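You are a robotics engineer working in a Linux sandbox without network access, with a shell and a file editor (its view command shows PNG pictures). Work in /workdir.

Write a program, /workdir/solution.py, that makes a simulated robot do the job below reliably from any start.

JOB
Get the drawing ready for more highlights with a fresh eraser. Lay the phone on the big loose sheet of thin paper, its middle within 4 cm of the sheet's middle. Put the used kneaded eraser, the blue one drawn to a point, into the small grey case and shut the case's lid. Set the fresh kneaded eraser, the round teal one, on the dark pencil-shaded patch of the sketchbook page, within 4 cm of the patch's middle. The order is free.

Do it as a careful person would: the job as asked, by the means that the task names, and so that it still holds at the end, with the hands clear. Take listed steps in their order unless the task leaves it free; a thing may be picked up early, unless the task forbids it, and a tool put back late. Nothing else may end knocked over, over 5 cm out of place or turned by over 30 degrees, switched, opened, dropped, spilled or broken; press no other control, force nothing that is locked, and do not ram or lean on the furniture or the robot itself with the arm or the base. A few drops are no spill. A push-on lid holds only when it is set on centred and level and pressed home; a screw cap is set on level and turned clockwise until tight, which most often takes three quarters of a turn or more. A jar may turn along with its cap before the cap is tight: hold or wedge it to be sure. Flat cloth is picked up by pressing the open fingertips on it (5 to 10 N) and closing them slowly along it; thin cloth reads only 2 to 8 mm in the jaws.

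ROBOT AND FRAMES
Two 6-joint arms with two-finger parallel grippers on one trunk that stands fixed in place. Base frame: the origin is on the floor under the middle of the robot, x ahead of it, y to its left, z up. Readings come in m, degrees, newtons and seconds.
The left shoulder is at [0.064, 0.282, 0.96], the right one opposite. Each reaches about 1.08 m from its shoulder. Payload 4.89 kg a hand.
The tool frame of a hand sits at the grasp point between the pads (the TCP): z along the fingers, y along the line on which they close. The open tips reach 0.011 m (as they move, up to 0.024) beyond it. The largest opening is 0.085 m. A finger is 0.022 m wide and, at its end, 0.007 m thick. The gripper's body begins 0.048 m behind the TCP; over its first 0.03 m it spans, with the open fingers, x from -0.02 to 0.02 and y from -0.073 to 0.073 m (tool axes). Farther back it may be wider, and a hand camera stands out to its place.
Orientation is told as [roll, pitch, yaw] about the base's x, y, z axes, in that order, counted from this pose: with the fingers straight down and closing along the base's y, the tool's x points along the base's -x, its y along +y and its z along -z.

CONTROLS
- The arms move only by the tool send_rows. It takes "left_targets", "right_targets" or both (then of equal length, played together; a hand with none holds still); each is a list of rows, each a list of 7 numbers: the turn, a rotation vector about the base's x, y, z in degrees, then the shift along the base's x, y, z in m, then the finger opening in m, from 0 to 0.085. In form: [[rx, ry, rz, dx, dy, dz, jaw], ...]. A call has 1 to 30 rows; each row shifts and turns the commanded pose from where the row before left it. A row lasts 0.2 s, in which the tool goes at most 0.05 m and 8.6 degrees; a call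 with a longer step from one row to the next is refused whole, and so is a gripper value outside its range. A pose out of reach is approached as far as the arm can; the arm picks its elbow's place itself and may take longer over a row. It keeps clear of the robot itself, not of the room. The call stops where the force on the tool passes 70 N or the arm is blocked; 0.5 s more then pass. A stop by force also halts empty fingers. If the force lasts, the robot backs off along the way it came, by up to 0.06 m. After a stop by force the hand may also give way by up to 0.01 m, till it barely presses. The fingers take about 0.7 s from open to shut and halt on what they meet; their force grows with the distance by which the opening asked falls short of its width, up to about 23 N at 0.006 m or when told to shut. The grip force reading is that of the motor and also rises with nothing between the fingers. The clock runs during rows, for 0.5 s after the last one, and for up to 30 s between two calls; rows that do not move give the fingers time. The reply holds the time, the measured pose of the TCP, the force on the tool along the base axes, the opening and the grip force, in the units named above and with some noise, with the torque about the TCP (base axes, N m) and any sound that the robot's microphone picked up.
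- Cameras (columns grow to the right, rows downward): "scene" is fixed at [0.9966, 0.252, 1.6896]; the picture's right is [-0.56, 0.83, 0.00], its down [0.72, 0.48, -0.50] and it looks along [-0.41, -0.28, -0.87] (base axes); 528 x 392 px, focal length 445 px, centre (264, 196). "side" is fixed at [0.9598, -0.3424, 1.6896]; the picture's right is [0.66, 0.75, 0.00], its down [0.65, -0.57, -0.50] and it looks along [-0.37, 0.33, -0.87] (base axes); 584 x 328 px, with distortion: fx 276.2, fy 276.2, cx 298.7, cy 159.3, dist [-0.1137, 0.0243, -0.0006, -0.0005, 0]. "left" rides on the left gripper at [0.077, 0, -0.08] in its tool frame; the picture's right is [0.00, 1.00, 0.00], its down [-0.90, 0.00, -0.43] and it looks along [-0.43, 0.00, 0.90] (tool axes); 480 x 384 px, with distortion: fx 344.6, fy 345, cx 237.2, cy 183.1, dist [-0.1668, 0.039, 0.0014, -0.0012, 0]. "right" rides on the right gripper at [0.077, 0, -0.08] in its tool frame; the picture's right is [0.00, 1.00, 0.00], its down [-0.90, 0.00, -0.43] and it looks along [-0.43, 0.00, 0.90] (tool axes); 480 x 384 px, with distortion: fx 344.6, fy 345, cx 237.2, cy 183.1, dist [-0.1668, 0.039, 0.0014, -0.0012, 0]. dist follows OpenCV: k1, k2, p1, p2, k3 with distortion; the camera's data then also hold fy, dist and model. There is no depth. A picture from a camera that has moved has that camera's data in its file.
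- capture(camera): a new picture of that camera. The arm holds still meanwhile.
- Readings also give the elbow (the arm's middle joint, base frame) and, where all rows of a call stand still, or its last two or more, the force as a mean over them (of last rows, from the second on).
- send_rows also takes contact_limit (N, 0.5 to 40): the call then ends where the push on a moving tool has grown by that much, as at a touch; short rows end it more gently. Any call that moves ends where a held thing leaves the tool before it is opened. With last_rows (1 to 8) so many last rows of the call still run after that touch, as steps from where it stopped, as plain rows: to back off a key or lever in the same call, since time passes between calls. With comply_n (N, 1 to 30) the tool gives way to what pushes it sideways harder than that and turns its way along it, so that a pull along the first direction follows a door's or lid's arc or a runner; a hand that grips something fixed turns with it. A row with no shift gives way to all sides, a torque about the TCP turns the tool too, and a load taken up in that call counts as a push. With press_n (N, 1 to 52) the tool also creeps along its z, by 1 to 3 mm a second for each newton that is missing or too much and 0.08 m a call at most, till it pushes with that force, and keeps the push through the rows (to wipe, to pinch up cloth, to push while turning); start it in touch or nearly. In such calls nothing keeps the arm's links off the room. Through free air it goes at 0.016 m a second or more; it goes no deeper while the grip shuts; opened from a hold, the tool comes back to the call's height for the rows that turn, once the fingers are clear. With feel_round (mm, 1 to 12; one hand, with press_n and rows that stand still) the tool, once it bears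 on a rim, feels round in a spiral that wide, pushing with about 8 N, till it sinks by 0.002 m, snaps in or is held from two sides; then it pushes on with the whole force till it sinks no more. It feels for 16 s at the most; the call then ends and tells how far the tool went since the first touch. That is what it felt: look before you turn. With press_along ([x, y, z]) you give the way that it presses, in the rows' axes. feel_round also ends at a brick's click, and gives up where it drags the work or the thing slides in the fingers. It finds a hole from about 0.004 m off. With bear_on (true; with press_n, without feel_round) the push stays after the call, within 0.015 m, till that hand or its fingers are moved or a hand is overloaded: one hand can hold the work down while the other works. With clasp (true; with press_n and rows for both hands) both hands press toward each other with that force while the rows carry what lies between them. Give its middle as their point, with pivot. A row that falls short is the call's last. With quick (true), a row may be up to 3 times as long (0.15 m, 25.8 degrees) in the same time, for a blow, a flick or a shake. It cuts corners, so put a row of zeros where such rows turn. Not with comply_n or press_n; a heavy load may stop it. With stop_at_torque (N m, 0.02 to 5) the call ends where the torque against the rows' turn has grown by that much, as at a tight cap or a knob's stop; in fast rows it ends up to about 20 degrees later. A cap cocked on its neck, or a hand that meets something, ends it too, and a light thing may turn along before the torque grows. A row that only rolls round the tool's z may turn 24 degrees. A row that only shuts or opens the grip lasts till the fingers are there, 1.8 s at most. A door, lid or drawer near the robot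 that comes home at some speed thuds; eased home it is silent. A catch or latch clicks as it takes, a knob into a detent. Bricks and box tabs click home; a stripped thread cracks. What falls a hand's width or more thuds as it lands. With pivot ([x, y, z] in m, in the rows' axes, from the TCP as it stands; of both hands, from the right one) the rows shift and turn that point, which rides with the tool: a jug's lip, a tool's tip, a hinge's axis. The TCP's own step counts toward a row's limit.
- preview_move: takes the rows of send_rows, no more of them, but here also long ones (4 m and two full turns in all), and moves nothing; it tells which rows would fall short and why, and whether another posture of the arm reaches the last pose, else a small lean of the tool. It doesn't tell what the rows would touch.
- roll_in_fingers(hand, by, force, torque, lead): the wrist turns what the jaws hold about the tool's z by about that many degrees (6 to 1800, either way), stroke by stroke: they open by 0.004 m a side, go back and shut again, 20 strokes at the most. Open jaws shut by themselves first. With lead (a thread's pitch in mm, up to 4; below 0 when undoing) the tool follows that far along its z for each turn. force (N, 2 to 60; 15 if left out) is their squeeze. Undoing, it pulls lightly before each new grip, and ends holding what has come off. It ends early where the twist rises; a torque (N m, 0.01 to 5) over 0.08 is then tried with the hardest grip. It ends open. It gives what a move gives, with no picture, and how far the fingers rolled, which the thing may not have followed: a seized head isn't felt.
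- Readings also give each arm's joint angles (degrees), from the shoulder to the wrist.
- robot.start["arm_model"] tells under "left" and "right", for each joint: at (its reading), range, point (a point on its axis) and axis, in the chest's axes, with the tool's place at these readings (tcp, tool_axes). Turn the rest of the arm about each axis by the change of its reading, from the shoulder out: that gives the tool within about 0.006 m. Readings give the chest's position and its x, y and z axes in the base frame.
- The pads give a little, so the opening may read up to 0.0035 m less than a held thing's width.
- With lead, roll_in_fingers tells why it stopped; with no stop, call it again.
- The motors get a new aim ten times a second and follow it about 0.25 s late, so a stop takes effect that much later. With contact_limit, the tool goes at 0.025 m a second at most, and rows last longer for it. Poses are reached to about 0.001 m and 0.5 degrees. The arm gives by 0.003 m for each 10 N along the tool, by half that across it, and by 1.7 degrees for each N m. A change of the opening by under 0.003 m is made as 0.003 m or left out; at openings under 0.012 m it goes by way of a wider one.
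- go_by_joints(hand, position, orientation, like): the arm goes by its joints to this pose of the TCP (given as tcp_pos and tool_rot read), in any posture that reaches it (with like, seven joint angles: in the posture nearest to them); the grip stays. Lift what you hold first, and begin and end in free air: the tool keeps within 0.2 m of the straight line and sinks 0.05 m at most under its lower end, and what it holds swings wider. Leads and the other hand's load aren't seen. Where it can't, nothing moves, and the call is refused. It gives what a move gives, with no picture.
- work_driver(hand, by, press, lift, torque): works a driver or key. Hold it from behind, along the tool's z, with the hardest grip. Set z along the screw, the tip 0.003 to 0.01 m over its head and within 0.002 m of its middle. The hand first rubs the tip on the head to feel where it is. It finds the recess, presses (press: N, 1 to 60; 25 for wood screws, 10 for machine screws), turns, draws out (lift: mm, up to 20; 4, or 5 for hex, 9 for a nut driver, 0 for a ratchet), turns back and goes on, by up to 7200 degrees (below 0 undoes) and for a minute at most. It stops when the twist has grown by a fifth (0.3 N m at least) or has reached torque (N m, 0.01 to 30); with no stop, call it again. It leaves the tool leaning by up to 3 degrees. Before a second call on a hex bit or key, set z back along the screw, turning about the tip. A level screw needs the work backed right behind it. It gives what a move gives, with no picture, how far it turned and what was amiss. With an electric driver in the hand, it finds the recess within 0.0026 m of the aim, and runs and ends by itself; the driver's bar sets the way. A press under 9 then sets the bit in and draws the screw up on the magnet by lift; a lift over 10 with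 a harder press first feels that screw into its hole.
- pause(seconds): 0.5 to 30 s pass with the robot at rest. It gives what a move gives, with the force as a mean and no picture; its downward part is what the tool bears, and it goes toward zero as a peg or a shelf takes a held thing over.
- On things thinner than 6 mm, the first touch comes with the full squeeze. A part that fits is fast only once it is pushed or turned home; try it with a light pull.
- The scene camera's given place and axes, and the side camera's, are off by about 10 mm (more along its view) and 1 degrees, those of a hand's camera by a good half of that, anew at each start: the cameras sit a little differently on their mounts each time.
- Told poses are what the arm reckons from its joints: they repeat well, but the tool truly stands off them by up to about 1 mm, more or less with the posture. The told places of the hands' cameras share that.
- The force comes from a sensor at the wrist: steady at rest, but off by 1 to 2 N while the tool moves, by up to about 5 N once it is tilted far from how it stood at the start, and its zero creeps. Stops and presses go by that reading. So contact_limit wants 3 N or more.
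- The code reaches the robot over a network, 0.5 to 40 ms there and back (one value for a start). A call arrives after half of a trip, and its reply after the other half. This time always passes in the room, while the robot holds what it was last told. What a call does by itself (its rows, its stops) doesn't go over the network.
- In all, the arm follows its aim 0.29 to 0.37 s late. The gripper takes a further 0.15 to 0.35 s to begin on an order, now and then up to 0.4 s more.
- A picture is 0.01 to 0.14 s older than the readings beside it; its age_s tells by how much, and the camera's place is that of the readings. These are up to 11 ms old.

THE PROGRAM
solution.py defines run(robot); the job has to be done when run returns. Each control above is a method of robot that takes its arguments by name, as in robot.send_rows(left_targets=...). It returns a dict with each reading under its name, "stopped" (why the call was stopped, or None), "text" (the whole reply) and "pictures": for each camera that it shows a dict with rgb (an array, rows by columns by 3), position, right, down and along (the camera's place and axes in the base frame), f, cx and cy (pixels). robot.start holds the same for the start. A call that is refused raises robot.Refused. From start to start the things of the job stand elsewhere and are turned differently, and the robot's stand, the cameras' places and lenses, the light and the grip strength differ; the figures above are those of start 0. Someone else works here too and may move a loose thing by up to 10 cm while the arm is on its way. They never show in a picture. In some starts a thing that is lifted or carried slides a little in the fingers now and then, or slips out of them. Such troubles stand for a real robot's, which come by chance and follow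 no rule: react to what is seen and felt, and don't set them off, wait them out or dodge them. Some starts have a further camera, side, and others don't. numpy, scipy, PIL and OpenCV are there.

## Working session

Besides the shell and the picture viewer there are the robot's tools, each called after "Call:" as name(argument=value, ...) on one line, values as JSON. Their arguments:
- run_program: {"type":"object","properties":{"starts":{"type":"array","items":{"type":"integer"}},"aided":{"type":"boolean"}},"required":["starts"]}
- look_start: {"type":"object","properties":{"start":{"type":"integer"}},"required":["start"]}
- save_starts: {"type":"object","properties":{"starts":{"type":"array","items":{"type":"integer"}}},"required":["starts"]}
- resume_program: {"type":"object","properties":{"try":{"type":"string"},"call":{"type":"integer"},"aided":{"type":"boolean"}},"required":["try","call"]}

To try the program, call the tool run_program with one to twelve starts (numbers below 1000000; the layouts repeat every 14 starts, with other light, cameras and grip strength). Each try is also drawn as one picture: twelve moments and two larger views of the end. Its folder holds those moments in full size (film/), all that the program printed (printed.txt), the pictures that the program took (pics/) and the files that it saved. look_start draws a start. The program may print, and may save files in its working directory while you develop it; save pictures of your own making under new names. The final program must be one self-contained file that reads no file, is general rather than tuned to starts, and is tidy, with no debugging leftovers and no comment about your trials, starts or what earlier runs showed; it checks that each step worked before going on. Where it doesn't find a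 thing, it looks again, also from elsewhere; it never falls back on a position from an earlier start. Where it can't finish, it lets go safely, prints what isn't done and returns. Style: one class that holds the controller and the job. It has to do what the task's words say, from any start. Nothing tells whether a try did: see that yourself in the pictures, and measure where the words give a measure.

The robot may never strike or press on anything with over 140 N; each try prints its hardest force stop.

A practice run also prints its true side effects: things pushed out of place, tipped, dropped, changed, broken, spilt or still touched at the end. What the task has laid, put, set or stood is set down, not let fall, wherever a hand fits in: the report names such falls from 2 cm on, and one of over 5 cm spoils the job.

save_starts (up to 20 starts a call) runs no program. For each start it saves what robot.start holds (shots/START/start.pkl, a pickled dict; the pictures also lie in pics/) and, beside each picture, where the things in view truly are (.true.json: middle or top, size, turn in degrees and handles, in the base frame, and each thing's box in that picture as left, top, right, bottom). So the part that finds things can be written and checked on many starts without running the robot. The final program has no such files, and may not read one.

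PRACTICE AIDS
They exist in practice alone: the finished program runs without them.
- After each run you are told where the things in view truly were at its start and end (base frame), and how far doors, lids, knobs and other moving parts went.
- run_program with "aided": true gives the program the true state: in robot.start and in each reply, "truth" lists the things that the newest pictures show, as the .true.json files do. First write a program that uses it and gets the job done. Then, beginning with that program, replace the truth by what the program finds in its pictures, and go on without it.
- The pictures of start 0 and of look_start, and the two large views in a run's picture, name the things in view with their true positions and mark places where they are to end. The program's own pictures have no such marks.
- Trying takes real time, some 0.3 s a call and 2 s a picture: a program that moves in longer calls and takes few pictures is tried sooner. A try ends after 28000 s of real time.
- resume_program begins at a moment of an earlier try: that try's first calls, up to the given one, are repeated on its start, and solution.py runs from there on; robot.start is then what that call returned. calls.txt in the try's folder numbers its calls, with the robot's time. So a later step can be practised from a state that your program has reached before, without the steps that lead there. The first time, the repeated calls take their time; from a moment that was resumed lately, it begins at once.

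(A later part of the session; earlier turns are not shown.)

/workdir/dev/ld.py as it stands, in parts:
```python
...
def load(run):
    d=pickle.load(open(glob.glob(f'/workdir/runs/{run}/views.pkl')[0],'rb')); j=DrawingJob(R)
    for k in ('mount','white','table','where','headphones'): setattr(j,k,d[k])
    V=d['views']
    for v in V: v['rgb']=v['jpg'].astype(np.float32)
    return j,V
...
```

```bash
cd /workdir/dev; sed -n 330,690p core.py
```

```text
                   (0.015, 0.072, -0.055), (0.02, 0.7 * y, -0.045)]
        eraser = [(0.027, 0, z), (0.02, 0.011, z + 0.003), (0.02, 0.011, z - 0.013), (0.027, 0, z - 0.008)]
        view["between"] = self.unhidden(view, [finger, linkage])
        view["free"] = view["between"] * self.unhidden(view, [eraser] if view["load"] in ERASERS else [])
        return view

    def unhidden(self, view, parts):
        """The mask of a picture without its border and without these parts of the hand, mirrored in x and y."""
        free = np.zeros(view["rgb"].shape[:2], np.uint8)
        free[2:-2, 2:-2] = 1
        axes = self.tool_axes(view["pose"])
        for part in parts:
            for side in (-1, 1):
                corners = np.vstack([np.array(part) * [end, side, 1] for end in (-1, 1)])
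                pixels = self.project(view, view["pose"][:3] + corners @ axes.T)
                cv2.fillConvexPoly(free, cv2.convexHull(pixels.round().astype(np.int32)), 0)
        return cv2.erode(free, np.ones((5, 5), np.uint8)).astype(np.float32)

    # ------------------------------------------------------------- calibration

    def calibrate(self):
        """Finds how each hand's camera sits on its mount, and the table's height, from the tablecloth's pattern."""
        for shift in (0.0, 0.07):
            spots = {"left": np.array([0.42 + shift, 0.42]), "right": np.array([0.42, shift - 0.1])}
            views = []
            for yaw, pitch, distance in ((0, 10, 0.32), (15, 10, 0.32), (55, -8, 0.3),
                                         (95, 18, 0.3), (-30, 20, 0.28), (-75, 0, 0.3)):
                views += self.look_with_both({"left": self.aimed(spots["left"], distance, -yaw, pitch),
                                              "right": self.aimed(spots["right"], distance, yaw + 20, pitch)})
            agreed = [self.fit_mount([view for view in views if view["hand"] == hand], spots[hand]) for hand in HANDS]
            if all(agreed):
                return
        raise RuntimeError("the cameras could not be calibrated")

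    def fit_mount(self, views, centre):
        """Adjusts a camera's mount until its views of the cloth agree. Returns whether they do."""
        hand = views[0]["hand"]
        usual, spread = np.r_[np.zeros(6), TABLE], np.array([0.01] * 3 + [0.006] * 3 + [0.01])
        self.mount[hand] = np.zeros(6)

        def gaps(guess):
            cameras = [self.camera(view, guess[:6]) for view in views]
            return np.concatenate([
                (self.on_level(cameras[i], first, guess[6]) - self.on_level(cameras[j], second, guess[6])).ravel()
                * 0.6 / (cameras[i][0][2] + cameras[j][0][2] - 2 * guess[6]) for i, j, first, second in matches])

        def misfit(guess):
            gap = gaps(guess) / 0.0003
            return np.r_[np.sign(gap) * np.sqrt(np.log1p(gap * gap) / 20), (guess - usual) / spread]

        rounds = [([(i, j) for i in range(j)], 6) for j in range(1, len(views))]
        rounds.append(([(i, j) for j in range(len(views)) for i in range(j)], 3))
        matches = []
        for number, (pairs, reach) in enumerate(rounds, 1):
            maps = [self.cloth_map(view, centre) for view in views]
            if number == len(rounds):
                matches = []
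            for i, j in pairs:
                spots = self.match_cloth(maps[i], maps[j], reach) + np.tile(centre, 2)
                if len(spots) >= 8:
                    level = np.full(len(spots), self.table)
                    matches.append((i, j, self.rays(views[i], self.project(views[i], np.c_[spots[:, :2], level])),
                                    self.rays(views[j], self.project(views[j], np.c_[spots[:, 2:], level]))))
            if matches:
                best = least_squares(misfit, np.r_[self.mount[hand], self.table], x_scale=spread).x
                self.mount[hand], self.table = best[:6], best[6]
        return len(matches) >= 8 and np.median(abs(gaps(best))) < 0.0005

    def cloth_map(self, view, centre):
        """The cloth's pattern from above, a millimetre to the pixel, and where nothing but cloth is near."""
        red, green, blue = cv2.split(cv2.GaussianBlur(view["rgb"], (0, 0), 0.7))
        cloth = (blue < 0.55 * red) & (red > 25) & (red > 0.95 * green)
        layers = np.dstack([np.log(green + 0.5 * red + 8), cloth.astype(np.float32)])
        light, cloth = cv2.split(self.plan_view(view, layers, centre, 260, 0.001, self.table))
        return cv2.GaussianBlur(light, (0, 0), 1) - cv2.GaussianBlur(light, (0, 0), 4), cv2.blur(cloth, (37, 37)) >= 0.9

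    @staticmethod
    def match_cloth(first, second, reach, half=14):
        """Rows of x, y in one cloth map and x, y in another, from their middles, that show the same spot."""
        size, wide = len(first[0]), half + reach
        found = []
        for row in range(wide + 1, size - wide - 1, 20):
            for col in range(wide + 1, size - wide - 1, 20):
                if not (first[1][row, col] and second[1][row, col]):
                    continue
                score = cv2.matchTemplate(second[0][row - wide:row + wide + 1, col - wide:col + wide + 1],
                                          first[0][row - half:row + half + 1, col - half:col + half + 1],
                                          cv2.TM_CCOEFF_NORMED)
                y, x = np.unravel_index(score.argmax(), score.shape)
                if score[y, x] < 0.8 or not (0 < y < 2 * reach and 0 < x < 2 * reach):
                    continue
                peak = score[y - 1:y + 2, x - 1:x + 2]
                twist = (peak[2, 2] + peak[0, 0] - peak[2, 0] - peak[0, 2]) / 4
                curve = np.array([[peak[1] @ [1, -2, 1], twist], [twist, peak[:, 1] @ [1, -2, 1]]])
                if np.linalg.eigvalsh(curve)[1] < -0.03:
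                    fine = np.linalg.solve(curve, [(peak[1, 0] - peak[1, 2]) / 2, (peak[0, 1] - peak[2, 1]) / 2])
                    found.append([col, row, col + x - reach + fine[0], row + y - reach + fine[1]])
        return (np.array(found).reshape(-1, 4) - size // 2) * 0.001

    # ------------------------------------------------- things of a known shape

    @staticmethod
    def slab(length, width, corner, heights):
        """The corners of a box with rounded upright edges, a ring of twelve at each height."""
        angles = np.radians([90 * quarter + part for quarter in range(4) for part in (0, 45, 90)])
        signs = np.repeat([(1, 1), (-1, 1), (-1, -1), (1, -1)], 3, axis=0)
        ring = signs * [length / 2 - corner, width / 2 - corner] + corner * np.c_[np.cos(angles), np.sin(angles)]
        return np.vstack([np.c_[ring, np.full(12, z)] for z in heights])

    def solids(self, name, pose):
        """The convex parts of a thing at a pose, each as its corners."""
        if name == "sheet":
            parts = [self.slab(*SHEET, 0.001, [PAPER])]
        elif name == "patch":
            parts = [np.c_[PATCH, np.full(len(PATCH), PAPER)]]
        elif name == "phone":
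            parts = [self.slab(*PHONE[:2], 0.009, [PAPER + 0.002, PAPER + 0.01])]
        else:
            lid = [(x, *(HINGE + self.turn(-pose[3], 2) @ [-along, across]))
                   for x in (-0.031, 0.031) for along in (0.001, LID_LENGTH) for across in (-0.001, 0.001)]
            hinge = self.slab(0.04, 0.003, 0.0005, [-0.001, 0.001]) + [0, *HINGE]
            parts = [self.slab(*CASE[:2], 0.005, [0.001, CASE[2]]), np.array(lid), hinge]
        return [part @ self.turn(pose[2]).T + [pose[0], pose[1], self.table] for part in parts]

    @staticmethod
    def evidence(name, light_in, light_out, cloth_in, cloth_out):
        """How well, from 0 to 1, what shows inside and outside an edge suits this thing."""
        step = light_out - light_in
        if name == "phone":
            return np.clip(step / 0.6, 0, 1)
        if name == "patch":
            return np.clip(step / 0.35, 0, 1) * (1 - cloth_in) * (1 - cloth_out)
        if name == "sheet":
            return np.maximum(cloth_out, np.clip(step / 0.09, 0, 1)) * (1 - cloth_in) * (light_in > -0.9)
        return np.maximum(cloth_out, 0.6 * np.clip(abs(step) / 0.3, 0, 1)) * (1 - cloth_in) * (light_in > -1.9)

    def edge_marks(self, name, lid):
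        """Rows of x, y, z and outward direction along the level edges of a thing at the origin."""
        parts = self.solids(name, (0, 0, 0, lid))
        rings = [parts[0][:12], parts[0][12:]] if name == "case" else [parts[0][-12:]]
        edges = [edge for ring in rings for edge in zip(ring, np.roll(ring, -1, 0))]
        if name == "case" and lid > 90:
            edges.append(parts[1][[6, 2]])
        marks = []
        for a, b in edges:
            count = round(np.linalg.norm(b - a) / {"sheet": 0.03, "case": 0.011}.get(name, 0.014))
            outward = np.degrees(np.arctan2(a[0] - b[0], b[1] - a[1]))
            marks += [(*(a + (b - a) * (k + 0.5) / count), outward) for k in range(count)]
        return np.array(marks)

    def edge_maps(self, name, views, centre, cells, cell, z):
        """For sixteen directions, a plan of the evidence for an edge of the thing that faces that way."""
        gap = {"sheet": 2.0, "patch": 1.7, "phone": 1.3, "case": 1.5}[name]
        size = 2 * cells + 1
        total, seen = np.zeros((2, 16, size, size), np.float32)
        for view in views:
            layers = np.dstack([view["light"], view["cloth"], view["free"]])
            plan = cv2.GaussianBlur(self.plan_view(view, layers, centre, cells, cell, z), (0, 0), 0.6)
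            beside = [cv2.warpAffine(plan, np.c_[np.eye(2), self.turn(22.5 * k, 2) @ [-gap, 0]], (size, size))
                      for k in range(16)]
            for k in range(16):
                outer, inner = beside[k], beside[k - 8]
                shown = np.minimum(outer[..., 2], inner[..., 2]) > 0.98
                total[k] += shown * self.evidence(name, inner[..., 0], outer[..., 0], inner[..., 1], outer[..., 1])
                seen[k] += shown
        return (total + 0.003) / (seen + 0.01)

    def sweep(self, name, views, centre, half, lid=LID_OPEN):
        """Tries a thing's outline at all places and turns in a square, and returns the three best poses."""
        cell = 0.002 if name == "case" else 0.003
        yaws = {"sheet": np.arange(0, 180, 1.5), "phone": np.arange(0, 180, 4),
                "patch": np.arange(0, 360, 4), "case": np.arange(0, 360, 7.5)}[name]
        marks = self.edge_marks(name, lid)
        cells, margin = round(half / cell), int(np.hypot(marks[:, 0], marks[:, 1]).max() / cell) + 2
        maps = {z: self.edge_maps(name, views, centre, cells + margin, cell, z) for z in set(marks[:, 2])}
        size = 2 * cells + 1
        scores = np.zeros((len(yaws), size, size), np.float32)
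        for score, yaw in zip(scores, yaws):
            spots = np.round(marks[:, :2] @ self.turn(yaw, 2).T / cell).astype(int) + margin
            for (col, row), (z, outward) in zip(spots, marks[:, 2:]):
                score += maps[z][round((outward + yaw) / 22.5) % 16, row:row + size, col:col + size]
        poses = []
        for _ in range(3):
            k, row, col = np.unravel_index(scores.argmax(), scores.shape)
            pose = [centre[0] + (col - cells) * cell, centre[1] + (row - cells) * cell, yaws[k]]
            poses.append(np.array(pose + [lid] if name == "case" else pose))
            scores[np.arange(k - 4, k + 5) % len(yaws), max(row - 7, 0):row + 8, max(col - 7, 0):col + 8] = 0
        return poses

    def silhouette(self, name, pose, view):
        """Points round a thing as a view shows it: their weights on its corners, their pixels and their normals."""
        parts = self.solids(name, pose)
        corners = np.vstack(parts)
        flat = [self.project(view, part).astype(np.float32) for part in parts]
        hulls = [cv2.convexHull(pixels, returnPoints=False).ravel() for pixels in flat]
        unit = np.eye(len(corners))
        owners, mixes, sides = [], [], []
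        for owner, hull in enumerate(hulls):
            ring = hull + sum(map(len, parts[:owner]))
            for a, b in zip(ring, np.roll(ring, -1)):
                count = int(np.linalg.norm(corners[a] - corners[b]) / (0.008 if name in ("sheet", "patch") else 0.003))
                mixes += [unit[a] + (unit[b] - unit[a]) * (k + 0.5) / count for k in range(count)]
                sides += [corners[b] - corners[a]] * count
                owners += [owner] * count
        mixes, sides = np.reshape(mixes, (-1, len(corners))), np.reshape(sides, (-1, 3))
        pixels = self.project(view, mixes @ corners)
        tangents = self.project(view, mixes @ corners + 0.01 * sides) - pixels
        normals = tangents[:, ::-1] * [1, -1] / (np.linalg.norm(tangents, axis=1, keepdims=True) + 1e-9)
        outer = [all(cv2.pointPolygonTest(flat[k][hull], tuple(map(float, pixel)), True) < -2
                     for k, hull in enumerate(hulls) if k != owner)
                 for owner, pixel in zip(owners, pixels + 2 * normals)]
        return mixes[outer], pixels[outer], normals[outer]

    def snap(self, name, view, pixels, normals, reach):
        """Moves outline pixels along their normals onto the picture's edges: which show, where, and how clearly."""
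        count = int(2 * max(reach, 2)) + 5
        steps = np.arange(-count, count + 1) * 0.5
        lines = pixels[:, None] + steps[None, :, None] * normals[:, None]
        shown = self.sample(view["free"], lines).min(1) > 0.98
        channel = np.ascontiguousarray(view["colour"][..., 1 if name in ("phone", "patch") else 2])
        light, cloth, level = (self.sample(image, lines) for image in (view["light"], view["cloth"], channel))
        clear = self.evidence(name, light[:, :-10], light[:, 10:], cloth[:, :-10], cloth[:, 10:])
        slope = abs(level[:, 7:-3] - level[:, 3:-7])
        best = (slope * (0.05 + clear) * np.exp(-0.7 * (steps[5:-5] / steps[-6]) ** 2))[:, 1:-1].argmax(1) + 1
        line = np.arange(len(best))
        before, peak, after = (slope[line, best + k] for k in (-1, 0, 1))
        fine = np.clip((after - before) / (2 * np.maximum(2 * peak - before - after, 1e-6)), -1, 1)
        return shown, pixels + (steps[best + 5] + 0.5 * fine)[:, None] * normals, clear[line, best]

    def refine(self, name, views, pose, reaches=(0.008, 0.004, 0.002)):
        """Fits a thing's outline to the pictures. Returns its pose and how much of the outline they bear out."""
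        spread = np.array([0.01, 0.01, 5, 4][:len(pose)] + [0.3])

        def gaps(guess):
            corners = np.vstack(self.solids(name, guess[:-1]))
            return np.concatenate([
                (((self.project(view, mixes @ corners) - found) * normals).sum(1) + guess[-1]) / slack
                for view, mixes, found, normals, slack in edges])

        def misfit(guess):
            gap = gaps(guess)
            return np.r_[np.sign(gap) * np.sqrt(weights * np.log1p(gap * gap)), (guess - start) / spread]

        for reach in reaches:
            edges, weights, whole = [], [], 0
            for view in views:
                mixes, pixels, normals = self.silhouette(name, pose, view)
                whole += len(pixels) / len(views)
                if len(pixels) >= 5:
                    scale = view["lens"][0, 0] / np.linalg.norm(view["place"] - [pose[0], pose[1], self.table])
                    shown, found, clear = self.snap(name, view, pixels, normals, reach * scale)
                    slack = 3.0 if name in ("sheet", "patch") else max(0.8, 0.0006 * scale)
                    edges.append((view, mixes[shown], found[shown], normals[shown], slack))
                    weights = np.r_[weights, clear[shown]]
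            if len(weights) < 10:
                return pose, 0.0
            start = np.r_[pose, 0]
            best = least_squares(misfit, start, x_scale=spread, max_nfev=25, xtol=1e-4, ftol=1e-4).x
            pose = best[:-1]
        return pose, np.sum(weights * (abs(gaps(best)) < 2)) / max(len(weights), 0.5 * whole)

    def paleness(self, views, pose):
        """How much paler the screen is at the end away from the phone's keys than at the opposite corner."""
        block = np.array([[(x, y, PAPER + PHONE[2]) for y in np.linspace(0.023, 0.032, 5)]
                          for x in np.linspace(-0.064, -0.035, 10)])
        means = []
        for yaw in (pose[2], pose[2] + 180):
            points = block @ self.turn(yaw).T + [pose[0], pose[1], self.table]
            light, free = (np.array([self.sample(view[layer], self.project(view, points)) for view in views])
                           for layer in ("light", "free"))
            means.append(np.sum(light * free) / max(free.sum(), 1))
        return means[0] - means[1]

    def fit_shape(self, name, views, centre, half):
        """The pose of a thing of known shape in a square round the centre, or None."""
        guesses = self.sweep(name, views, centre, half)
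        if name == "case" and self.lid_pushed:
            shut = self.sweep(name, views, centre, half, 0.0)
            guesses += [pose + [0, 0, flip, 0] for pose in shut for flip in (0, 180)]
            guesses += [np.r_[self.where[name][:3], lid] for lid in (0, 45, 70, 95)]
        pose, fit = max((self.refine(name, views, guess) for guess in guesses), key=lambda result: result[1])
        if name == "phone":
            paleness = self.paleness(views, pose)
            pose[2] += 180 * (paleness < 0)
            fit *= abs(paleness) > 0.2
        return pose if fit >= LEAST_FIT[name] else None

    # ----------------------------------------------- the erasers, by their hue

    @staticmethod
    def putty(name, view):
        """Where a view shows the colour of this eraser, and the view's blue-green tint."""
        red, green, blue = cv2.split(np.log(cv2.GaussianBlur(view["colour"], (0, 0), 0.7)))
        tint = green - red - 0.35 * (blue - green)
        low, high = ERASERS[name]["tints"]
        mask = ((tint > low) & (tint < high) & (green - red > 0.1) & (green > -2.4)
                & (blue - green > ERASERS[name]["blue"]) & (blue - green < 0.2))
        disc = cv2.getStructuringElement(cv2.MORPH_ELLIPSE, (5, 5))
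        return cv2.morphologyEx(mask.astype(np.uint8), cv2.MORPH_OPEN, disc) * (view["between"] > 0), tint

    def blobs(self, name, view, height):
        """The patches of an eraser's colour in a view, as they would lie at this height over the table."""
        mask, tint = self.putty(name, view)
        found = []
        for contour in cv2.findContours(mask, cv2.RETR_EXTERNAL, cv2.CHAIN_APPROX_NONE)[0]:
            if cv2.contourArea(contour) < 30:
                continue
            rim = self.on_level(self.camera(view), self.rays(view, contour[:, 0]), self.table + height)
            hull = cv2.convexHull((1000 * rim).astype(np.float32))
            moments = cv2.moments(hull)
            if moments["m00"] < 100:
                continue
            inertia = np.array([[moments["mu20"], moments["mu11"]], [moments["mu11"], moments["mu02"]]])
            spread, axes = np.linalg.eigh(inertia / moments["m00"])
            x, y = axes[:, 1]
            skew = np.dot([moments[key] for key in ("mu30", "mu21", "mu12", "mu03")],
                          [x ** 3, 3 * x * x * y, 3 * x * y * y, y ** 3])
            inside = cv2.drawContours(np.zeros_like(mask), [contour], 0, 1, -1) > 0
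            found.append({"pose": np.r_[np.array([moments["m10"], moments["m01"]]) / moments["m00"] / 1000,
                                        np.degrees(np.arctan2(y, x)) + 180 * (skew < 0)],
                          "traits": np.r_[np.median(tint[inside]), 4 * np.sqrt(spread[::-1]) / 1000],
                          "ragged": 1 - cv2.contourArea(contour) / cv2.contourArea(cv2.convexHull(contour)),
                          "outline": hull[:, 0] / 1000})
        return found

    def fit_eraser(self, name, views, centre, half):
        """The pose of an eraser in a square round the centre, its yaw toward its thinner end; or None."""
        def misfit(blob, kind=name):
            odd = (blob["traits"] - ERASERS[kind]["usual"]) / ERASERS[kind]["spread"]
            return odd @ odd + (blob["ragged"] / 0.1) ** 2

        blobs = [blob for view in views for blob in self.blobs(name, view, 0.011)
                 if max(abs(blob["pose"][:2] - centre[:2])) < half
                 and misfit(blob) <= min(18, *(misfit(blob, kind) for kind in ERASERS))
                 and (self.headphones is None or self.apart(blob["pose"], self.headphones) > HEADPHONES_RADIUS)]
        return min(blobs, key=misfit)["pose"] if blobs else None

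    def shows_eraser(self, name, spot, height):
        """Whether the last view shows an eraser's colour round a spot at this height over the table."""
        steps = np.linspace(-0.005, 0.005, 7)
        points = np.array([[(spot[0] + x, spot[1] + y, self.table + height) for x in steps] for y in steps])
        return self.sample(self.putty(name, self.view)[0], self.project(self.view, points)).mean() > 0.6

    def held_outline(self):
        """The held used eraser's outline, from the TCP in the hand's yaw: as last seen, or as usual if in shadow."""
        pose = self.view["pose"]
        own_axes = self.turn(self.where["used eraser"][2] - self.taken_from[5], 2)
        for blob in self.blobs("used eraser", self.view, self.tip_height(pose) + 0.005):
            if self.apart(blob["pose"], pose) < 0.016 and blob["traits"][1] > 0.045:
                outline = (blob["outline"] - pose[:2]) @ self.turn(pose[5], 2)
                blackened_point = outline[np.argmax(outline @ own_axes[:, 0])] + 0.003 * own_axes[:, 0]
                return np.vstack([outline, blackened_point])
        return HELD_OUTLINE @ own_axes.T

    def fit_headphones(self, views):
        """The middle of the headphones, the one tall thing that is in the way, by their lime padding; or None."""
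        centre, cell, cells = WORK_AREA[0], 0.003, 170
        plan = np.zeros((2 * cells + 1, 2 * cells + 1), np.uint8)
        for view in views:
            red, green, blue = cv2.split(cv2.GaussianBlur(view["colour"], (0, 0), 1.5))
            lime = ((green > 0.98 * red) & (blue < 0.45 * green) & (green > 0.3)) * view["free"]
```

```bash
cd /workdir/dev; sed -n 690,1020p core.py; cat mk.sh
```

```text
            lime = ((green > 0.98 * red) & (blue < 0.45 * green) & (green > 0.3)) * view["free"]
            plan |= self.plan_view(view, lime, centre, cells, cell, self.table + 0.05) > 0.5
        rows, cols = np.nonzero(cv2.morphologyEx(plan, cv2.MORPH_OPEN, np.ones((5, 5), np.uint8)))
        if len(rows) < 100:
            return None
        points = (np.c_[cols, rows] - cells) * cell + centre
        points = points[np.linalg.norm(points - np.median(points, axis=0), axis=1) < 0.16]
        return (points.min(0) + points.max(0)) / 2 if len(points) else None

    # --------------------------------------------------------------- searching

    def detect(self, name, views, centre, half):
        """Seeks a thing in these views and notes its pose. Returns whether it showed."""
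        pose = (self.fit_eraser if name in ERASERS else self.fit_shape)(name, views, centre, half)
        if pose is not None:
            self.where[name] = pose
        return pose is not None

    def survey(self, *names):
        """Looks over the whole table with both hands, from other places each time, for these things."""
        self.rise()
        self.jaw = dict.fromkeys(HANDS, WIDE_OPEN)
        yaw, shift = ((0, [0, 0]), (25, [0.04, -0.05]), (-25, [-0.04, 0.04]))[self.surveys % 3]
        self.surveys += 1
        views = []
        for left, right, distance, pitch in (([0.42, 0.27], [0.42, -0.15], 0.45, 20),
                                             ([0.78, 0.25], [0.76, -0.15], 0.48, 5)):
            views += self.look_with_both({"left": self.aimed(np.add(left, shift), distance, yaw, pitch),
                                          "right": self.aimed(np.add(right, shift), distance, yaw, pitch)})
        self.travel({hand: [REST[hand]] for hand in HANDS if hand != self.hand})
        for hand in HANDS:
            self.white.setdefault(hand, self.white_of([view for view in views if view["hand"] == hand]))
        views = [self.develop(view) for view in views]
        self.headphones = self.fit_headphones(views)
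        return all([self.detect(name, views, *WORK_AREA) for name in names])

    @staticmethod
    def white_of(views):
        """The colour in which a camera shows white paper."""
        colours = np.vstack([cv2.blur(view["rgb"], (5, 5))[::4, ::4].reshape(-1, 3) for view in views])
        greys = colours[(colours.min(1) > 0.62 * colours.max(1)) & (colours.max(1) > 60) & (colours.max(1) < 245)]
        greys = greys[greys[:, 1] >= np.percentile(greys[:, 1], 65)]
        return np.median(greys / greys[:, 1:2], 0) * np.median(greys[:, 1])

    def look_closely(self, name):
        """Looks at a thing where it was last seen, and once more if it lies off that. Returns whether it showed."""
        for _ in range(3):
            last = self.where[name]
            yaw = self.bearing(last)
            if name in ("phone", "used eraser"):
                yaw = self.nearest(last[2], yaw, 180)
            if not self.detect(name, [self.look_at(last, VIEW_RANGE[name], yaw)], last, 0.13):
                return False
            if self.apart(self.where[name], last) < 0.025:
                return True
        return False

    def find(self, name):
        """A thing's pose from a close look, sought from farther off and then over the whole table if need be."""
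        if name in self.where:
            if self.look_closely(name):
                return self.where[name]
            last = self.where[name]
            for swing in (35, -35):
                view = self.look_at(last, VIEW_RANGE[name] + 0.12, self.bearing(last) + swing)
                if self.detect(name, [view], last, 0.22) and self.look_closely(name):
                    return self.where[name]
        if not self.load and self.survey(name) and self.look_closely(name):
            return self.where[name]
        raise RuntimeError(f"the {name} is nowhere to be seen")

    def unmoved(self, name):
        """Whether a new picture, from where the hand is, still shows a thing where it was last seen.

        The fingers and their shadow can spoil that picture, so its doubt no longer counts
        once a close look has found the thing in the same place again.
        """
        view, last = self.look(), self.where[name]
        if name in ERASERS:
            shown = self.shows_eraser(name, last, 0.014)
        else:
            pose, fit = self.refine(name, [view], last, (0.004, 0.002))
            slack = 0.012 if name == "phone" else 0.006
            shown = fit > 0.35 and self.apart(pose, last) < slack and abs(pose[2] - last[2]) < 5
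        doubted = self.doubted.get(name, last)
        if shown or (doubted is not last and self.apart(doubted, last) < 0.003):
            return True
        self.doubted[name] = last
        return False

    # ---------------------------------------------------------------- handling

    def reach_round(self, name, spot, yaw, opening, closed):
        """Lowers the open fingers round a thing, feels for the surface and backs off far enough to close them."""
        self.jaw[self.hand] = opening
        above = self.upright(spot, yaw)
        self.move(above, self.at_height(above, LOW), step=0.02)
        if not self.unmoved(name):
            raise RuntimeError(f"the {name} has been moved")
        if not self.feel(self.at_height(above, -0.004), force=4.0) or self.tip_height(self.pose()) > PAPER + 0.004:
            raise RuntimeError(f"the fingers did not come down beside the {name}")
        above[2] = self.pose()[2] + self.tip_reach(closed) - self.tip_reach(opening) + 0.002
        self.move(above)
        if not self.unmoved(name):
            raise RuntimeError(f"the {name} is not between the fingers")
        self.load, self.taken_from = name, above

    def holding(self):
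        """Whether the load is still in the fingers: the phone by its width, an eraser by sight or by the squeeze."""
        if self.load == "phone":
            return abs(self.state[f"{self.hand}_width"] - PHONE[1]) < 0.004
        pose = self.look()["pose"]
        return self.shows_eraser(self.load, pose, self.tip_height(pose) + 0.01) or self.settled_grip() > 0.6

    def carrying_height(self):
        return 0.03 if self.load == "phone" else LOW

    def lift(self):
        self.rise(self.carrying_height(), step=0.008)
        if not self.holding():
            raise RuntimeError(f"the {self.load} did not come up")

    def take_phone(self):
        """Takes the phone by its long sides, a little off its middle so as to spare the keys."""
        phone = self.find("phone")
        spot = phone[:2] + self.turn(phone[2], 2) @ [-0.012, 0]
        self.reach_round("phone", spot, self.nearest(phone[2], self.bearing(spot), 180), WIDE_OPEN, PHONE[1])
        self.grip(PHONE[1] - 0.007)
        self.lift()

    def take_eraser(self, name, attempt):
        """Takes an eraser across its length, squeezing the soft stuff no further than it takes to hold it.

        The fingers make no step under 3 mm, so each narrower grip is reached from a wider one.
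        """
        eraser = self.find(name)
        yaw = eraser[2] if name == "used eraser" else self.bearing(eraser) + 60 * attempt
        opening, widest = ERASERS[name]["opening"] - 0.002 * attempt, ERASERS[name]["squeeze"]
        self.reach_round(name, eraser, self.nearest(yaw, self.bearing(eraser), 180), opening, widest)
        for squeeze in np.arange(widest, 0.0095, -0.0015):
            self.grip(squeeze + 0.005)
            self.grip(squeeze)
            if self.settled_grip() > 1.0:
                break
        self.lift()

    def carry(self, goal):
        """Carries the load low over the table, round the headphones, and higher only near the case's open lid."""
        room, step = (0.09, 0.02) if self.load == "phone" else (0.05, 0.035)
        low = self.carrying_height()

        def height(pose):
            if self.lid_pushed or "case" not in self.where:
                return low
            return np.interp(self.apart(pose, self.where["case"]), (0.11, 0.17), (HIGH, low))

        self.rise(height(self.pose()))
        self.move(*[self.at_height(pose, height(pose)) for pose in self.route(self.pose(), goal, room)], step=step)

    def release(self, gap):
        """Opens the fingers by a gap and draws them up."""
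        self.where[self.load] = np.r_[self.pose()[:2], self.pose()[5]]
        self.load = None
        self.grip(min(self.jaw[self.hand] + gap, WIDE_OPEN))
        self.rise(LOW, step=0.005)
        self.rise()

    def set_down(self):
        """Lowers the load until it rests, and lets go."""
        self.feel(self.at_height(self.pose(), -0.002))
        self.release(0.015)

    def recover(self, carry_back):
        """After a mishap, sets down whatever the hand may still hold and lifts the hand clear."""
        if self.slipped():
            self.release(0.015)
        elif self.load:
            if carry_back:
                self.carry(self.taken_from)
            self.set_down()
        self.rise()

    # ----------------------------------------------------------------- the job

    def eraser_stowed(self):
        """Whether the used eraser lies in the case, or lay in it when the lid was pushed."""
        if not self.lid_pushed:
            self.choose_hand("used eraser", "case")
            case = self.find("case")
            floor = np.stack(np.meshgrid(np.arange(-26, 27), np.arange(-21, 22), [0]), -1)[:, :, 0] / 1000
            pixels = self.project(self.view, floor @ self.turn(case[2]).T + [case[0], case[1], self.table + 0.014])
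            tint = self.sample(cv2.GaussianBlur(self.putty("used eraser", self.view)[1], (0, 0), 1.5), pixels)
            self.stowed = bool(np.percentile(tint, 85) > 0.215)
        return self.stowed

    def way_into_case(self, outline):
        """The pose over the case that leaves the held eraser and the fingers most room from its walls."""
        case = self.where["case"]
        reach = self.jaw[self.hand] / 2 + 0.014
        points = np.vstack([outline, [(x, y) for x in (-0.0085, 0.0085) for y in (-reach, reach)]])
        choices = []
        for twist in np.r_[48:68:2, 114:134:2, 228:248:2, 294:314:2]:
            turned = points @ self.turn(twist, 2).T
            room = np.min(CASE_INSIDE - np.ptp(turned, axis=0)) / 2
            spot = case[:2] - self.turn(case[2], 2) @ (turned.min(0) + turned.max(0)) / 2
            yaw = self.nearest(case[2] + twist, self.bearing(case))
            awkward = 0.003 * (twist > 180) + 0.01 * (abs(yaw - self.bearing(case)) > 140)
            detour = 0.00001 * abs(yaw - self.pose()[5])
            choices.append((awkward + detour - room, self.at_height(np.r_[spot, 0, 0, 0, yaw], HIGH)))
        for _, pose in sorted(choices, key=lambda choice: choice[0]):
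            if self.reachable(pose, self.at_height(pose, 0)):
                return pose
        raise RuntimeError("the case is out of reach")

    def stow_eraser(self, attempt):
        """Takes the used eraser to the case and sets it on the case's floor."""
        self.take_eraser("used eraser", attempt)
        self.carry(self.way_into_case(self.held_outline()))
        for retry in range(4):
            if retry or not self.unmoved("case"):
                self.find("case")
            above = self.way_into_case(self.held_outline())
            self.move(above, self.at_height(above, LOW), step=0.02)
            if not self.unmoved("case"):
                continue
            self.feel(self.at_height(above, -0.003))
            if self.tip_height(self.pose()) < 0.013:
                self.move(self.pose() + [0, 0, 0.001, 0, 0, 0])
                self.release(0.005)
                return
        raise RuntimeError("the used eraser would not go into the case")

    def lid_shut(self):
        """Whether the lid has been felt to lie on the rim and is seen to stay there."""
        self.choose_hand("case")
        return self.find("case")[3] < 10 and self.lid_pressed

    def shut_lid(self, attempt):
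        """Pushes the lid over from behind with the closed fingertips and eases it down onto the rim."""
        case = self.where["case"]
        self.jaw[self.hand] = 0.0
        for askew in sorted(range(-160, 181, 20), key=abs):
            yaw = self.nearest(case[2] + 90 + askew, self.bearing(case))
            path = [self.at_height(np.r_[case[:2] + self.turn(case[2], 2) @ [0, behind], 0, 0, 0, yaw], height)
                    for behind, height in ((0.08, HIGH), (0.08, 0.062), (0.025, 0.062), (0.01, 0.06),
                                           (-0.002, 0.048), (-0.008, 0.038), (-0.01, 0.034), (-0.01, 0.018))]
            if abs(yaw - self.bearing(case)) < 145 and self.reachable(*path):
                break
        else:
            raise RuntimeError("the lid is out of reach")
        self.move(path[0])
        if self.feel(path[1], force=4.0, step=0.005) or (abs(askew) <= 60 and not self.unmoved("case")):
            raise RuntimeError("the fingers did not get behind the lid")
        self.lid_pushed, self.lid_pressed = True, False
        self.feel(*path[2:-1], force=4.0, step=0.005)
        touched = self.feel(path[-1], force=4.0, step=0.0005)
        self.lid_pressed = touched and -0.003 < self.tip_height(self.pose()) - CASE[2] < PAPER + 0.003
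        self.rise()

    def phone_laid(self):
        """Whether the phone lies in the middle of the sheet."""
        self.choose_hand("phone", "sheet")
        sheet = self.find("sheet")
        return self.detect("phone", [self.view], sheet, 0.2) and self.apart(self.where["phone"], sheet) < 0.025

    def lay_phone(self, attempt):
        self.take_phone()
        offset = self.pose()[:2] - self.where["phone"][:2]
        self.carry(self.upright(self.where["sheet"][:2] + offset, self.pose()[5]))
        self.set_down()

    def eraser_set(self):
        """Whether the fresh eraser sits in the middle of the shaded patch."""
        self.choose_hand("fresh eraser", "patch")
        middle = self.find("patch")
        seen = self.detect("fresh eraser", [self.view], middle, 0.12)
        return seen and self.apart(self.where["fresh eraser"], middle) < 0.02

    def set_eraser(self, attempt):
        self.take_eraser("fresh eraser", attempt)
        self.carry(self.upright(self.where["patch"], self.bearing(self.where["patch"])))
        self.set_down()

    def tried(self, action, *arguments):
        """What an action returns; or None, with the hand empty and clear, if it went wrong."""
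        troubles = (RuntimeError, ValueError, cv2.error, self.robot.Refused)
        try:
            return action(*arguments)
        except troubles as trouble:
            print(f"Setback: {trouble}")
        for carry_back in (True, False):
            try:
                return self.recover(carry_back)
            except troubles as trouble:
                print(f"Setback while getting clear: {trouble}")
        return None

    def prepare(self):
        self.calibrate()
        self.survey(*VIEW_RANGE)
        return True

    def run(self):
        """Works at each step until it is seen to be done, and goes over them all until none needs more."""
        steps = {"the used eraser is not in the case": (self.eraser_stowed, self.stow_eraser),
                 "the case's lid is not shut": (self.lid_shut, self.shut_lid),
                 "the phone is not in the middle of the sheet": (self.phone_laid, self.lay_phone),
                 "the fresh eraser is not on the shaded patch": (self.eraser_set, self.set_eraser)}
        done, attempts = dict.fromkeys(steps, False), dict.fromkeys(steps, 0)
        busy = self.tried(self.prepare) or self.tried(self.prepare)
        while busy:
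            busy = False
            for lack, (check, action) in steps.items():
                if action == self.shut_lid and not self.stowed:
                    continue
                while not (seen := self.tried(check)) and attempts[lack] < ATTEMPTS:
                    if seen is not None:
                        self.tried(action, attempts[lack])
                    attempts[lack] += 1
                    busy = True
                done[lack] = bool(seen)
        self.tried(self.park)
        lacking = [lack for lack in steps if not done[lack]]
        print("Not done: " + "; ".join(lacking) + "." if lacking else "All done.")


def run(robot):
    DrawingJob(robot).run()
#!/bin/sh
# mk.sh [d] : build solution.py (d = with development log)
cd /workdir/dev
if [ "$1" = d ]; then cat core.py debug.py > ../solution.py; else cp core.py ../solution.py; fi
python3 -m py_compile ../solution.py && rm -rf ../__pycache__ && echo built $1
```

View /workdir/start0/pics/000_scene.png

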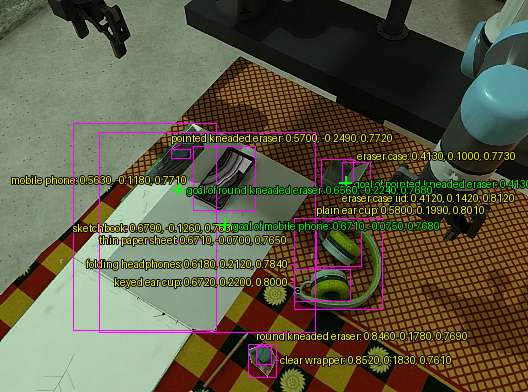

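```bash
cd /workdir; ls; ls runs | tail -20; ls shots | head -40; ls shots/0 shots/0/pics 2>/dev/null; ls dev
```

```text
data
dev
pics
runs
shots
solution.py
start0
022_start300
023_start300
024_start108
024_start210
024_start300
024_start301
024_start302
024_start303
024_start304
024_start305
025_start303
026_start303
027_start209
027_start300
027_start303
027_start306
027_start307
027_start308
027_start309
027_start310
0
1
10
11
12
13
14
15
16
17
18
19
2
20
21
22
23
24
25
26
27
28
29
3
30
31
32
33
4
5
6
7
8
9
shots/0:
pics
start.pkl

shots/0/pics:
000_left.json
000_left.png
000_left.true.json
000_right.json
000_right.png
000_right.true.json
000_scene.json
000_scene.png
000_scene.true.json
000_side.json
000_side.png
000_side.true.json
a.png
b.png
base.py
core.py
debug.py
e1.py
ed.py
fake.py
geo.py
gr.py
ld.py
lg.py
mk.sh
mont.py
moves.py
o.png
p1.py
p2.py
p3.py
pm.py
scene_a.png
scene_b.png
scene_c.png
t_1.py
t_2.py
t_3.py
t_4.py
t_5.py
t_6.py
t_7.py
t_b.py
t_c.py
t_f.py
t_h.py
t_l.py
t_n.py
t_s.py
t_v.py
z.png
```

```bash
cd /workdir; ls runs/027_start308 runs/027_start308/pics | head -80; cat runs/027_start308/printed.txt | tail -20; python3 -c "
import json
for s in (0,6,14,20,1,2):
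    d=json.load(open(f'shots/{s}/pics/000_scene.true.json'))
    print(s); 
    for t in (d if isinstance(d,list) else d.get('things',d)):
        print('  ',t if isinstance(t,str) else {k:t[k] for k in t if k in('name','middle','top','size','turn','turn_deg')})
"
```

```text
runs/027_start308:
calls.txt
film
film.png
log.txt
pics
printed.txt
solution.py
views.pkl

runs/027_start308/pics:
000_left.json
000_left.png
000_right.json
000_right.png
000_scene.json
000_scene.png
000_side.json
000_side.png
002_left.json
002_left.png
003_right.json
003_right.png
005_left.json
005_left.png
006_right.json
006_right.png
009_left.json
009_left.png
010_right.json
010_right.png
012_left.json
012_left.png
013_right.json
013_right.png
016_left.json
016_left.png
017_right.json
017_right.png
019_left.json
019_left.png
020_right.json
020_right.png
023_left.json
023_left.png
024_right.json
024_right.png
026_left.json
026_left.png
027_right.json
027_right.png
033_right.json
033_right.png
037_right.json
037_right.png
040_right.json
040_right.png
044_right.json
044_right.png
065_right.json
065_right.png
070_right.json
070_right.png
073_right.json
073_right.png
083_right.json
083_right.png
087_right.json
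087_right.png
091_right.json
091_right.png
099_right.json
099_right.png
102_right.json
102_right.png
106_right.json
106_right.png
109_right.json
109_right.png
113_right.json
All done.
0
   {'name': 'mobile phone', 'size': [0.079, 0.162, 0.012]}
   {'name': 'sketchbook', 'size': [0.322, 0.43, 0.005]}
   {'name': 'pointed kneaded eraser'}
   {'name': 'eraser case', 'size': [0.062, 0.052, 0.026]}
   {'name': 'eraser case lid'}
   {'name': 'round kneaded eraser'}
   {'name': 'headphones power key'}
   {'name': 'plain ear cup'}
   {'name': 'folding headphones', 'size': [0.172, 0.204, 0.047]}
   {'name': 'keyed ear cup'}
   {'name': 'phone volume key'}
   {'name': 'phone power key'}
   {'name': 'clear wrapper'}
   {'name': 'thin paper sheet'}
   {'name': 'wooden tool tray', 'size': [0.19, 0.11, 0.018]}
6
   {'name': 'mobile phone', 'size': [0.079, 0.162, 0.012]}
   {'name': 'sketchbook', 'size': [0.322, 0.43, 0.005]}
   {'name': 'pointed kneaded eraser'}
   {'name': 'eraser case', 'size': [0.062, 0.052, 0.026]}
   {'name': 'eraser case lid'}
   {'name': 'round kneaded eraser'}
   {'name': 'headphones power key'}
   {'name': 'plain ear cup'}
   {'name': 'white eraser chip', 'size': [0.011, 0.014, 0.004]}
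   {'name': 'folding headphones', 'size': [0.172, 0.204, 0.047]}
   {'name': 'keyed ear cup'}
   {'name': 'phone power key'}
   {'name': 'phone volume key'}
   {'name': 'sketchbook cover'}
   {'name': 'thin paper sheet'}
   {'name': 'clear wrapper'}
14
   {'name': 'mobile phone', 'size': [0.079, 0.162, 0.012]}
   {'name': 'sketchbook', 'size': [0.322, 0.43, 0.005]}
   {'name': 'pointed kneaded eraser'}
   {'name': 'eraser case', 'size': [0.062, 0.052, 0.026]}
   {'name': 'eraser case lid'}
   {'name': 'round kneaded eraser'}
   {'name': 'headphones power key'}
   {'name': 'plain ear cup'}
   {'name': 'folding headphones', 'size': [0.172, 0.204, 0.047]}
   {'name': 'keyed ear cup'}
   {'name': 'phone power key'}
   {'name': 'phone volume key'}
   {'name': 'thin paper sheet'}
   {'name': 'clear wrapper'}
20
   {'name': 'mobile phone', 'size': [0.079, 0.162, 0.012]}
   {'name': 'sketchbook', 'size': [0.322, 0.43, 0.005]}
   {'name': 'pointed kneaded eraser'}
   {'name': 'eraser case', 'size': [0.062, 0.052, 0.026]}
   {'name': 'eraser case lid'}
   {'name': 'round kneaded eraser'}
   {'name': 'headphones power key'}
   {'name': 'plain ear cup'}
   {'name': 'folding headphones', 'size': [0.172, 0.204, 0.047]}
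   {'name': 'keyed ear cup'}
   {'name': 'white eraser chip', 'size': [0.011, 0.014, 0.004]}
   {'name': 'sketchbook cover'}
   {'name': 'thin paper sheet'}
   {'name': 'phone volume key'}
   {'name': 'clear wrapper'}
1
   {'name': 'mobile phone', 'size': [0.079, 0.162, 0.012]}
   {'name': 'sketchbook', 'size': [0.322, 0.43, 0.005]}
   {'name': 'pointed kneaded eraser'}
   {'name': 'eraser case', 'size': [0.062, 0.052, 0.026]}
   {'name': 'eraser case lid'}
   {'name': 'round kneaded eraser'}
   {'name': 'plain ear cup'}
   {'name': 'headphones power key'}
   {'name': 'folding headphones', 'size': [0.172, 0.204, 0.047]}
   {'name': 'keyed ear cup'}
   {'name': 'white eraser chip', 'size': [0.011, 0.014, 0.004]}
   {'name': 'phone power key'}
   {'name': 'phone volume key'}
   {'name': 'thin paper sheet'}
   {'name': 'clear wrapper'}
   {'name': 'plain wooden pencil', 'size': [0.131, 0.007, 0.006]}
2
   {'name': 'mobile phone', 'size': [0.079, 0.162, 0.012]}
   {'name': 'sketchbook', 'size': [0.322, 0.43, 0.005]}
   {'name': 'pointed kneaded eraser'}
   {'name': 'eraser case', 'size': [0.062, 0.052, 0.026]}
   {'name': 'eraser case lid'}
   {'name': 'round kneaded eraser'}
   {'name': 'headphones power key'}
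   {'name': 'keyed ear cup'}
   {'name': 'folding headphones', 'size': [0.172, 0.204, 0.047]}
   {'name': 'plain ear cup'}
   {'name': 'wooden tool tray', 'size': [0.19, 0.11, 0.018]}
   {'name': 'thin blending stump', 'size': [0.13, 0.008, 0.008]}
   {'name': 'white block eraser', 'size': [0.058, 0.022, 0.013]}
   {'name': 'clear wrapper'}
   {'name': 'phone volume key'}
   {'name': 'thick blending stump', 'size': [0.145, 0.012, 0.012]}
```

View /workdir/runs/027_start308/film.png

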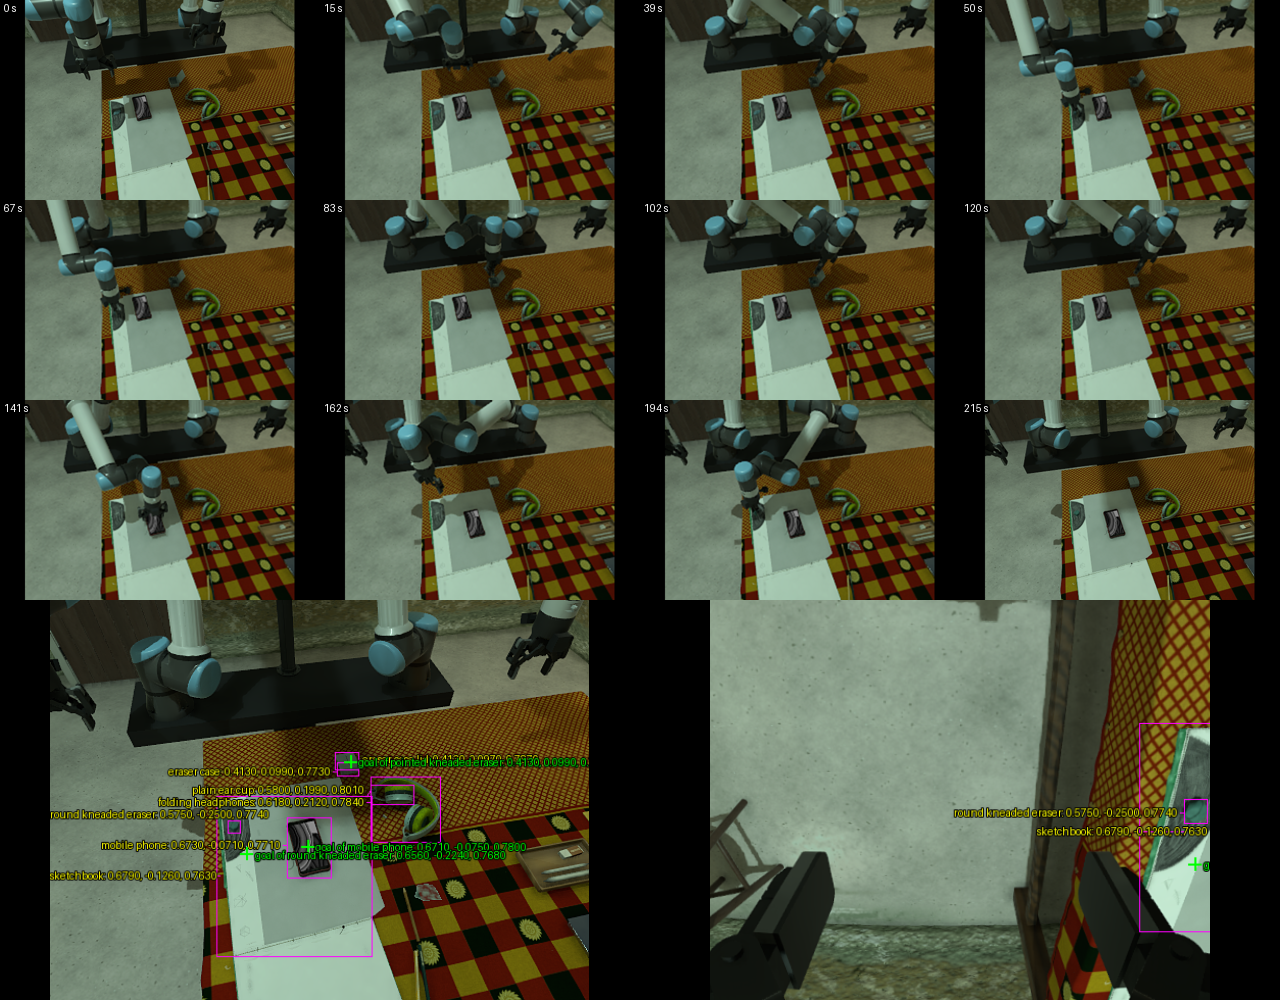

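```bash
cd /workdir/dev && ./mk.sh && cmp core.py ../solution.py && awk 'length>120' ../solution.py | wc -l && grep -n "open(\|pickle\|truth\|debug" ../solution.py; python3 -m pyflakes ../solution.py 2>&1 | head
```

```text
built
0
python3.13: No module named pyflakes
```

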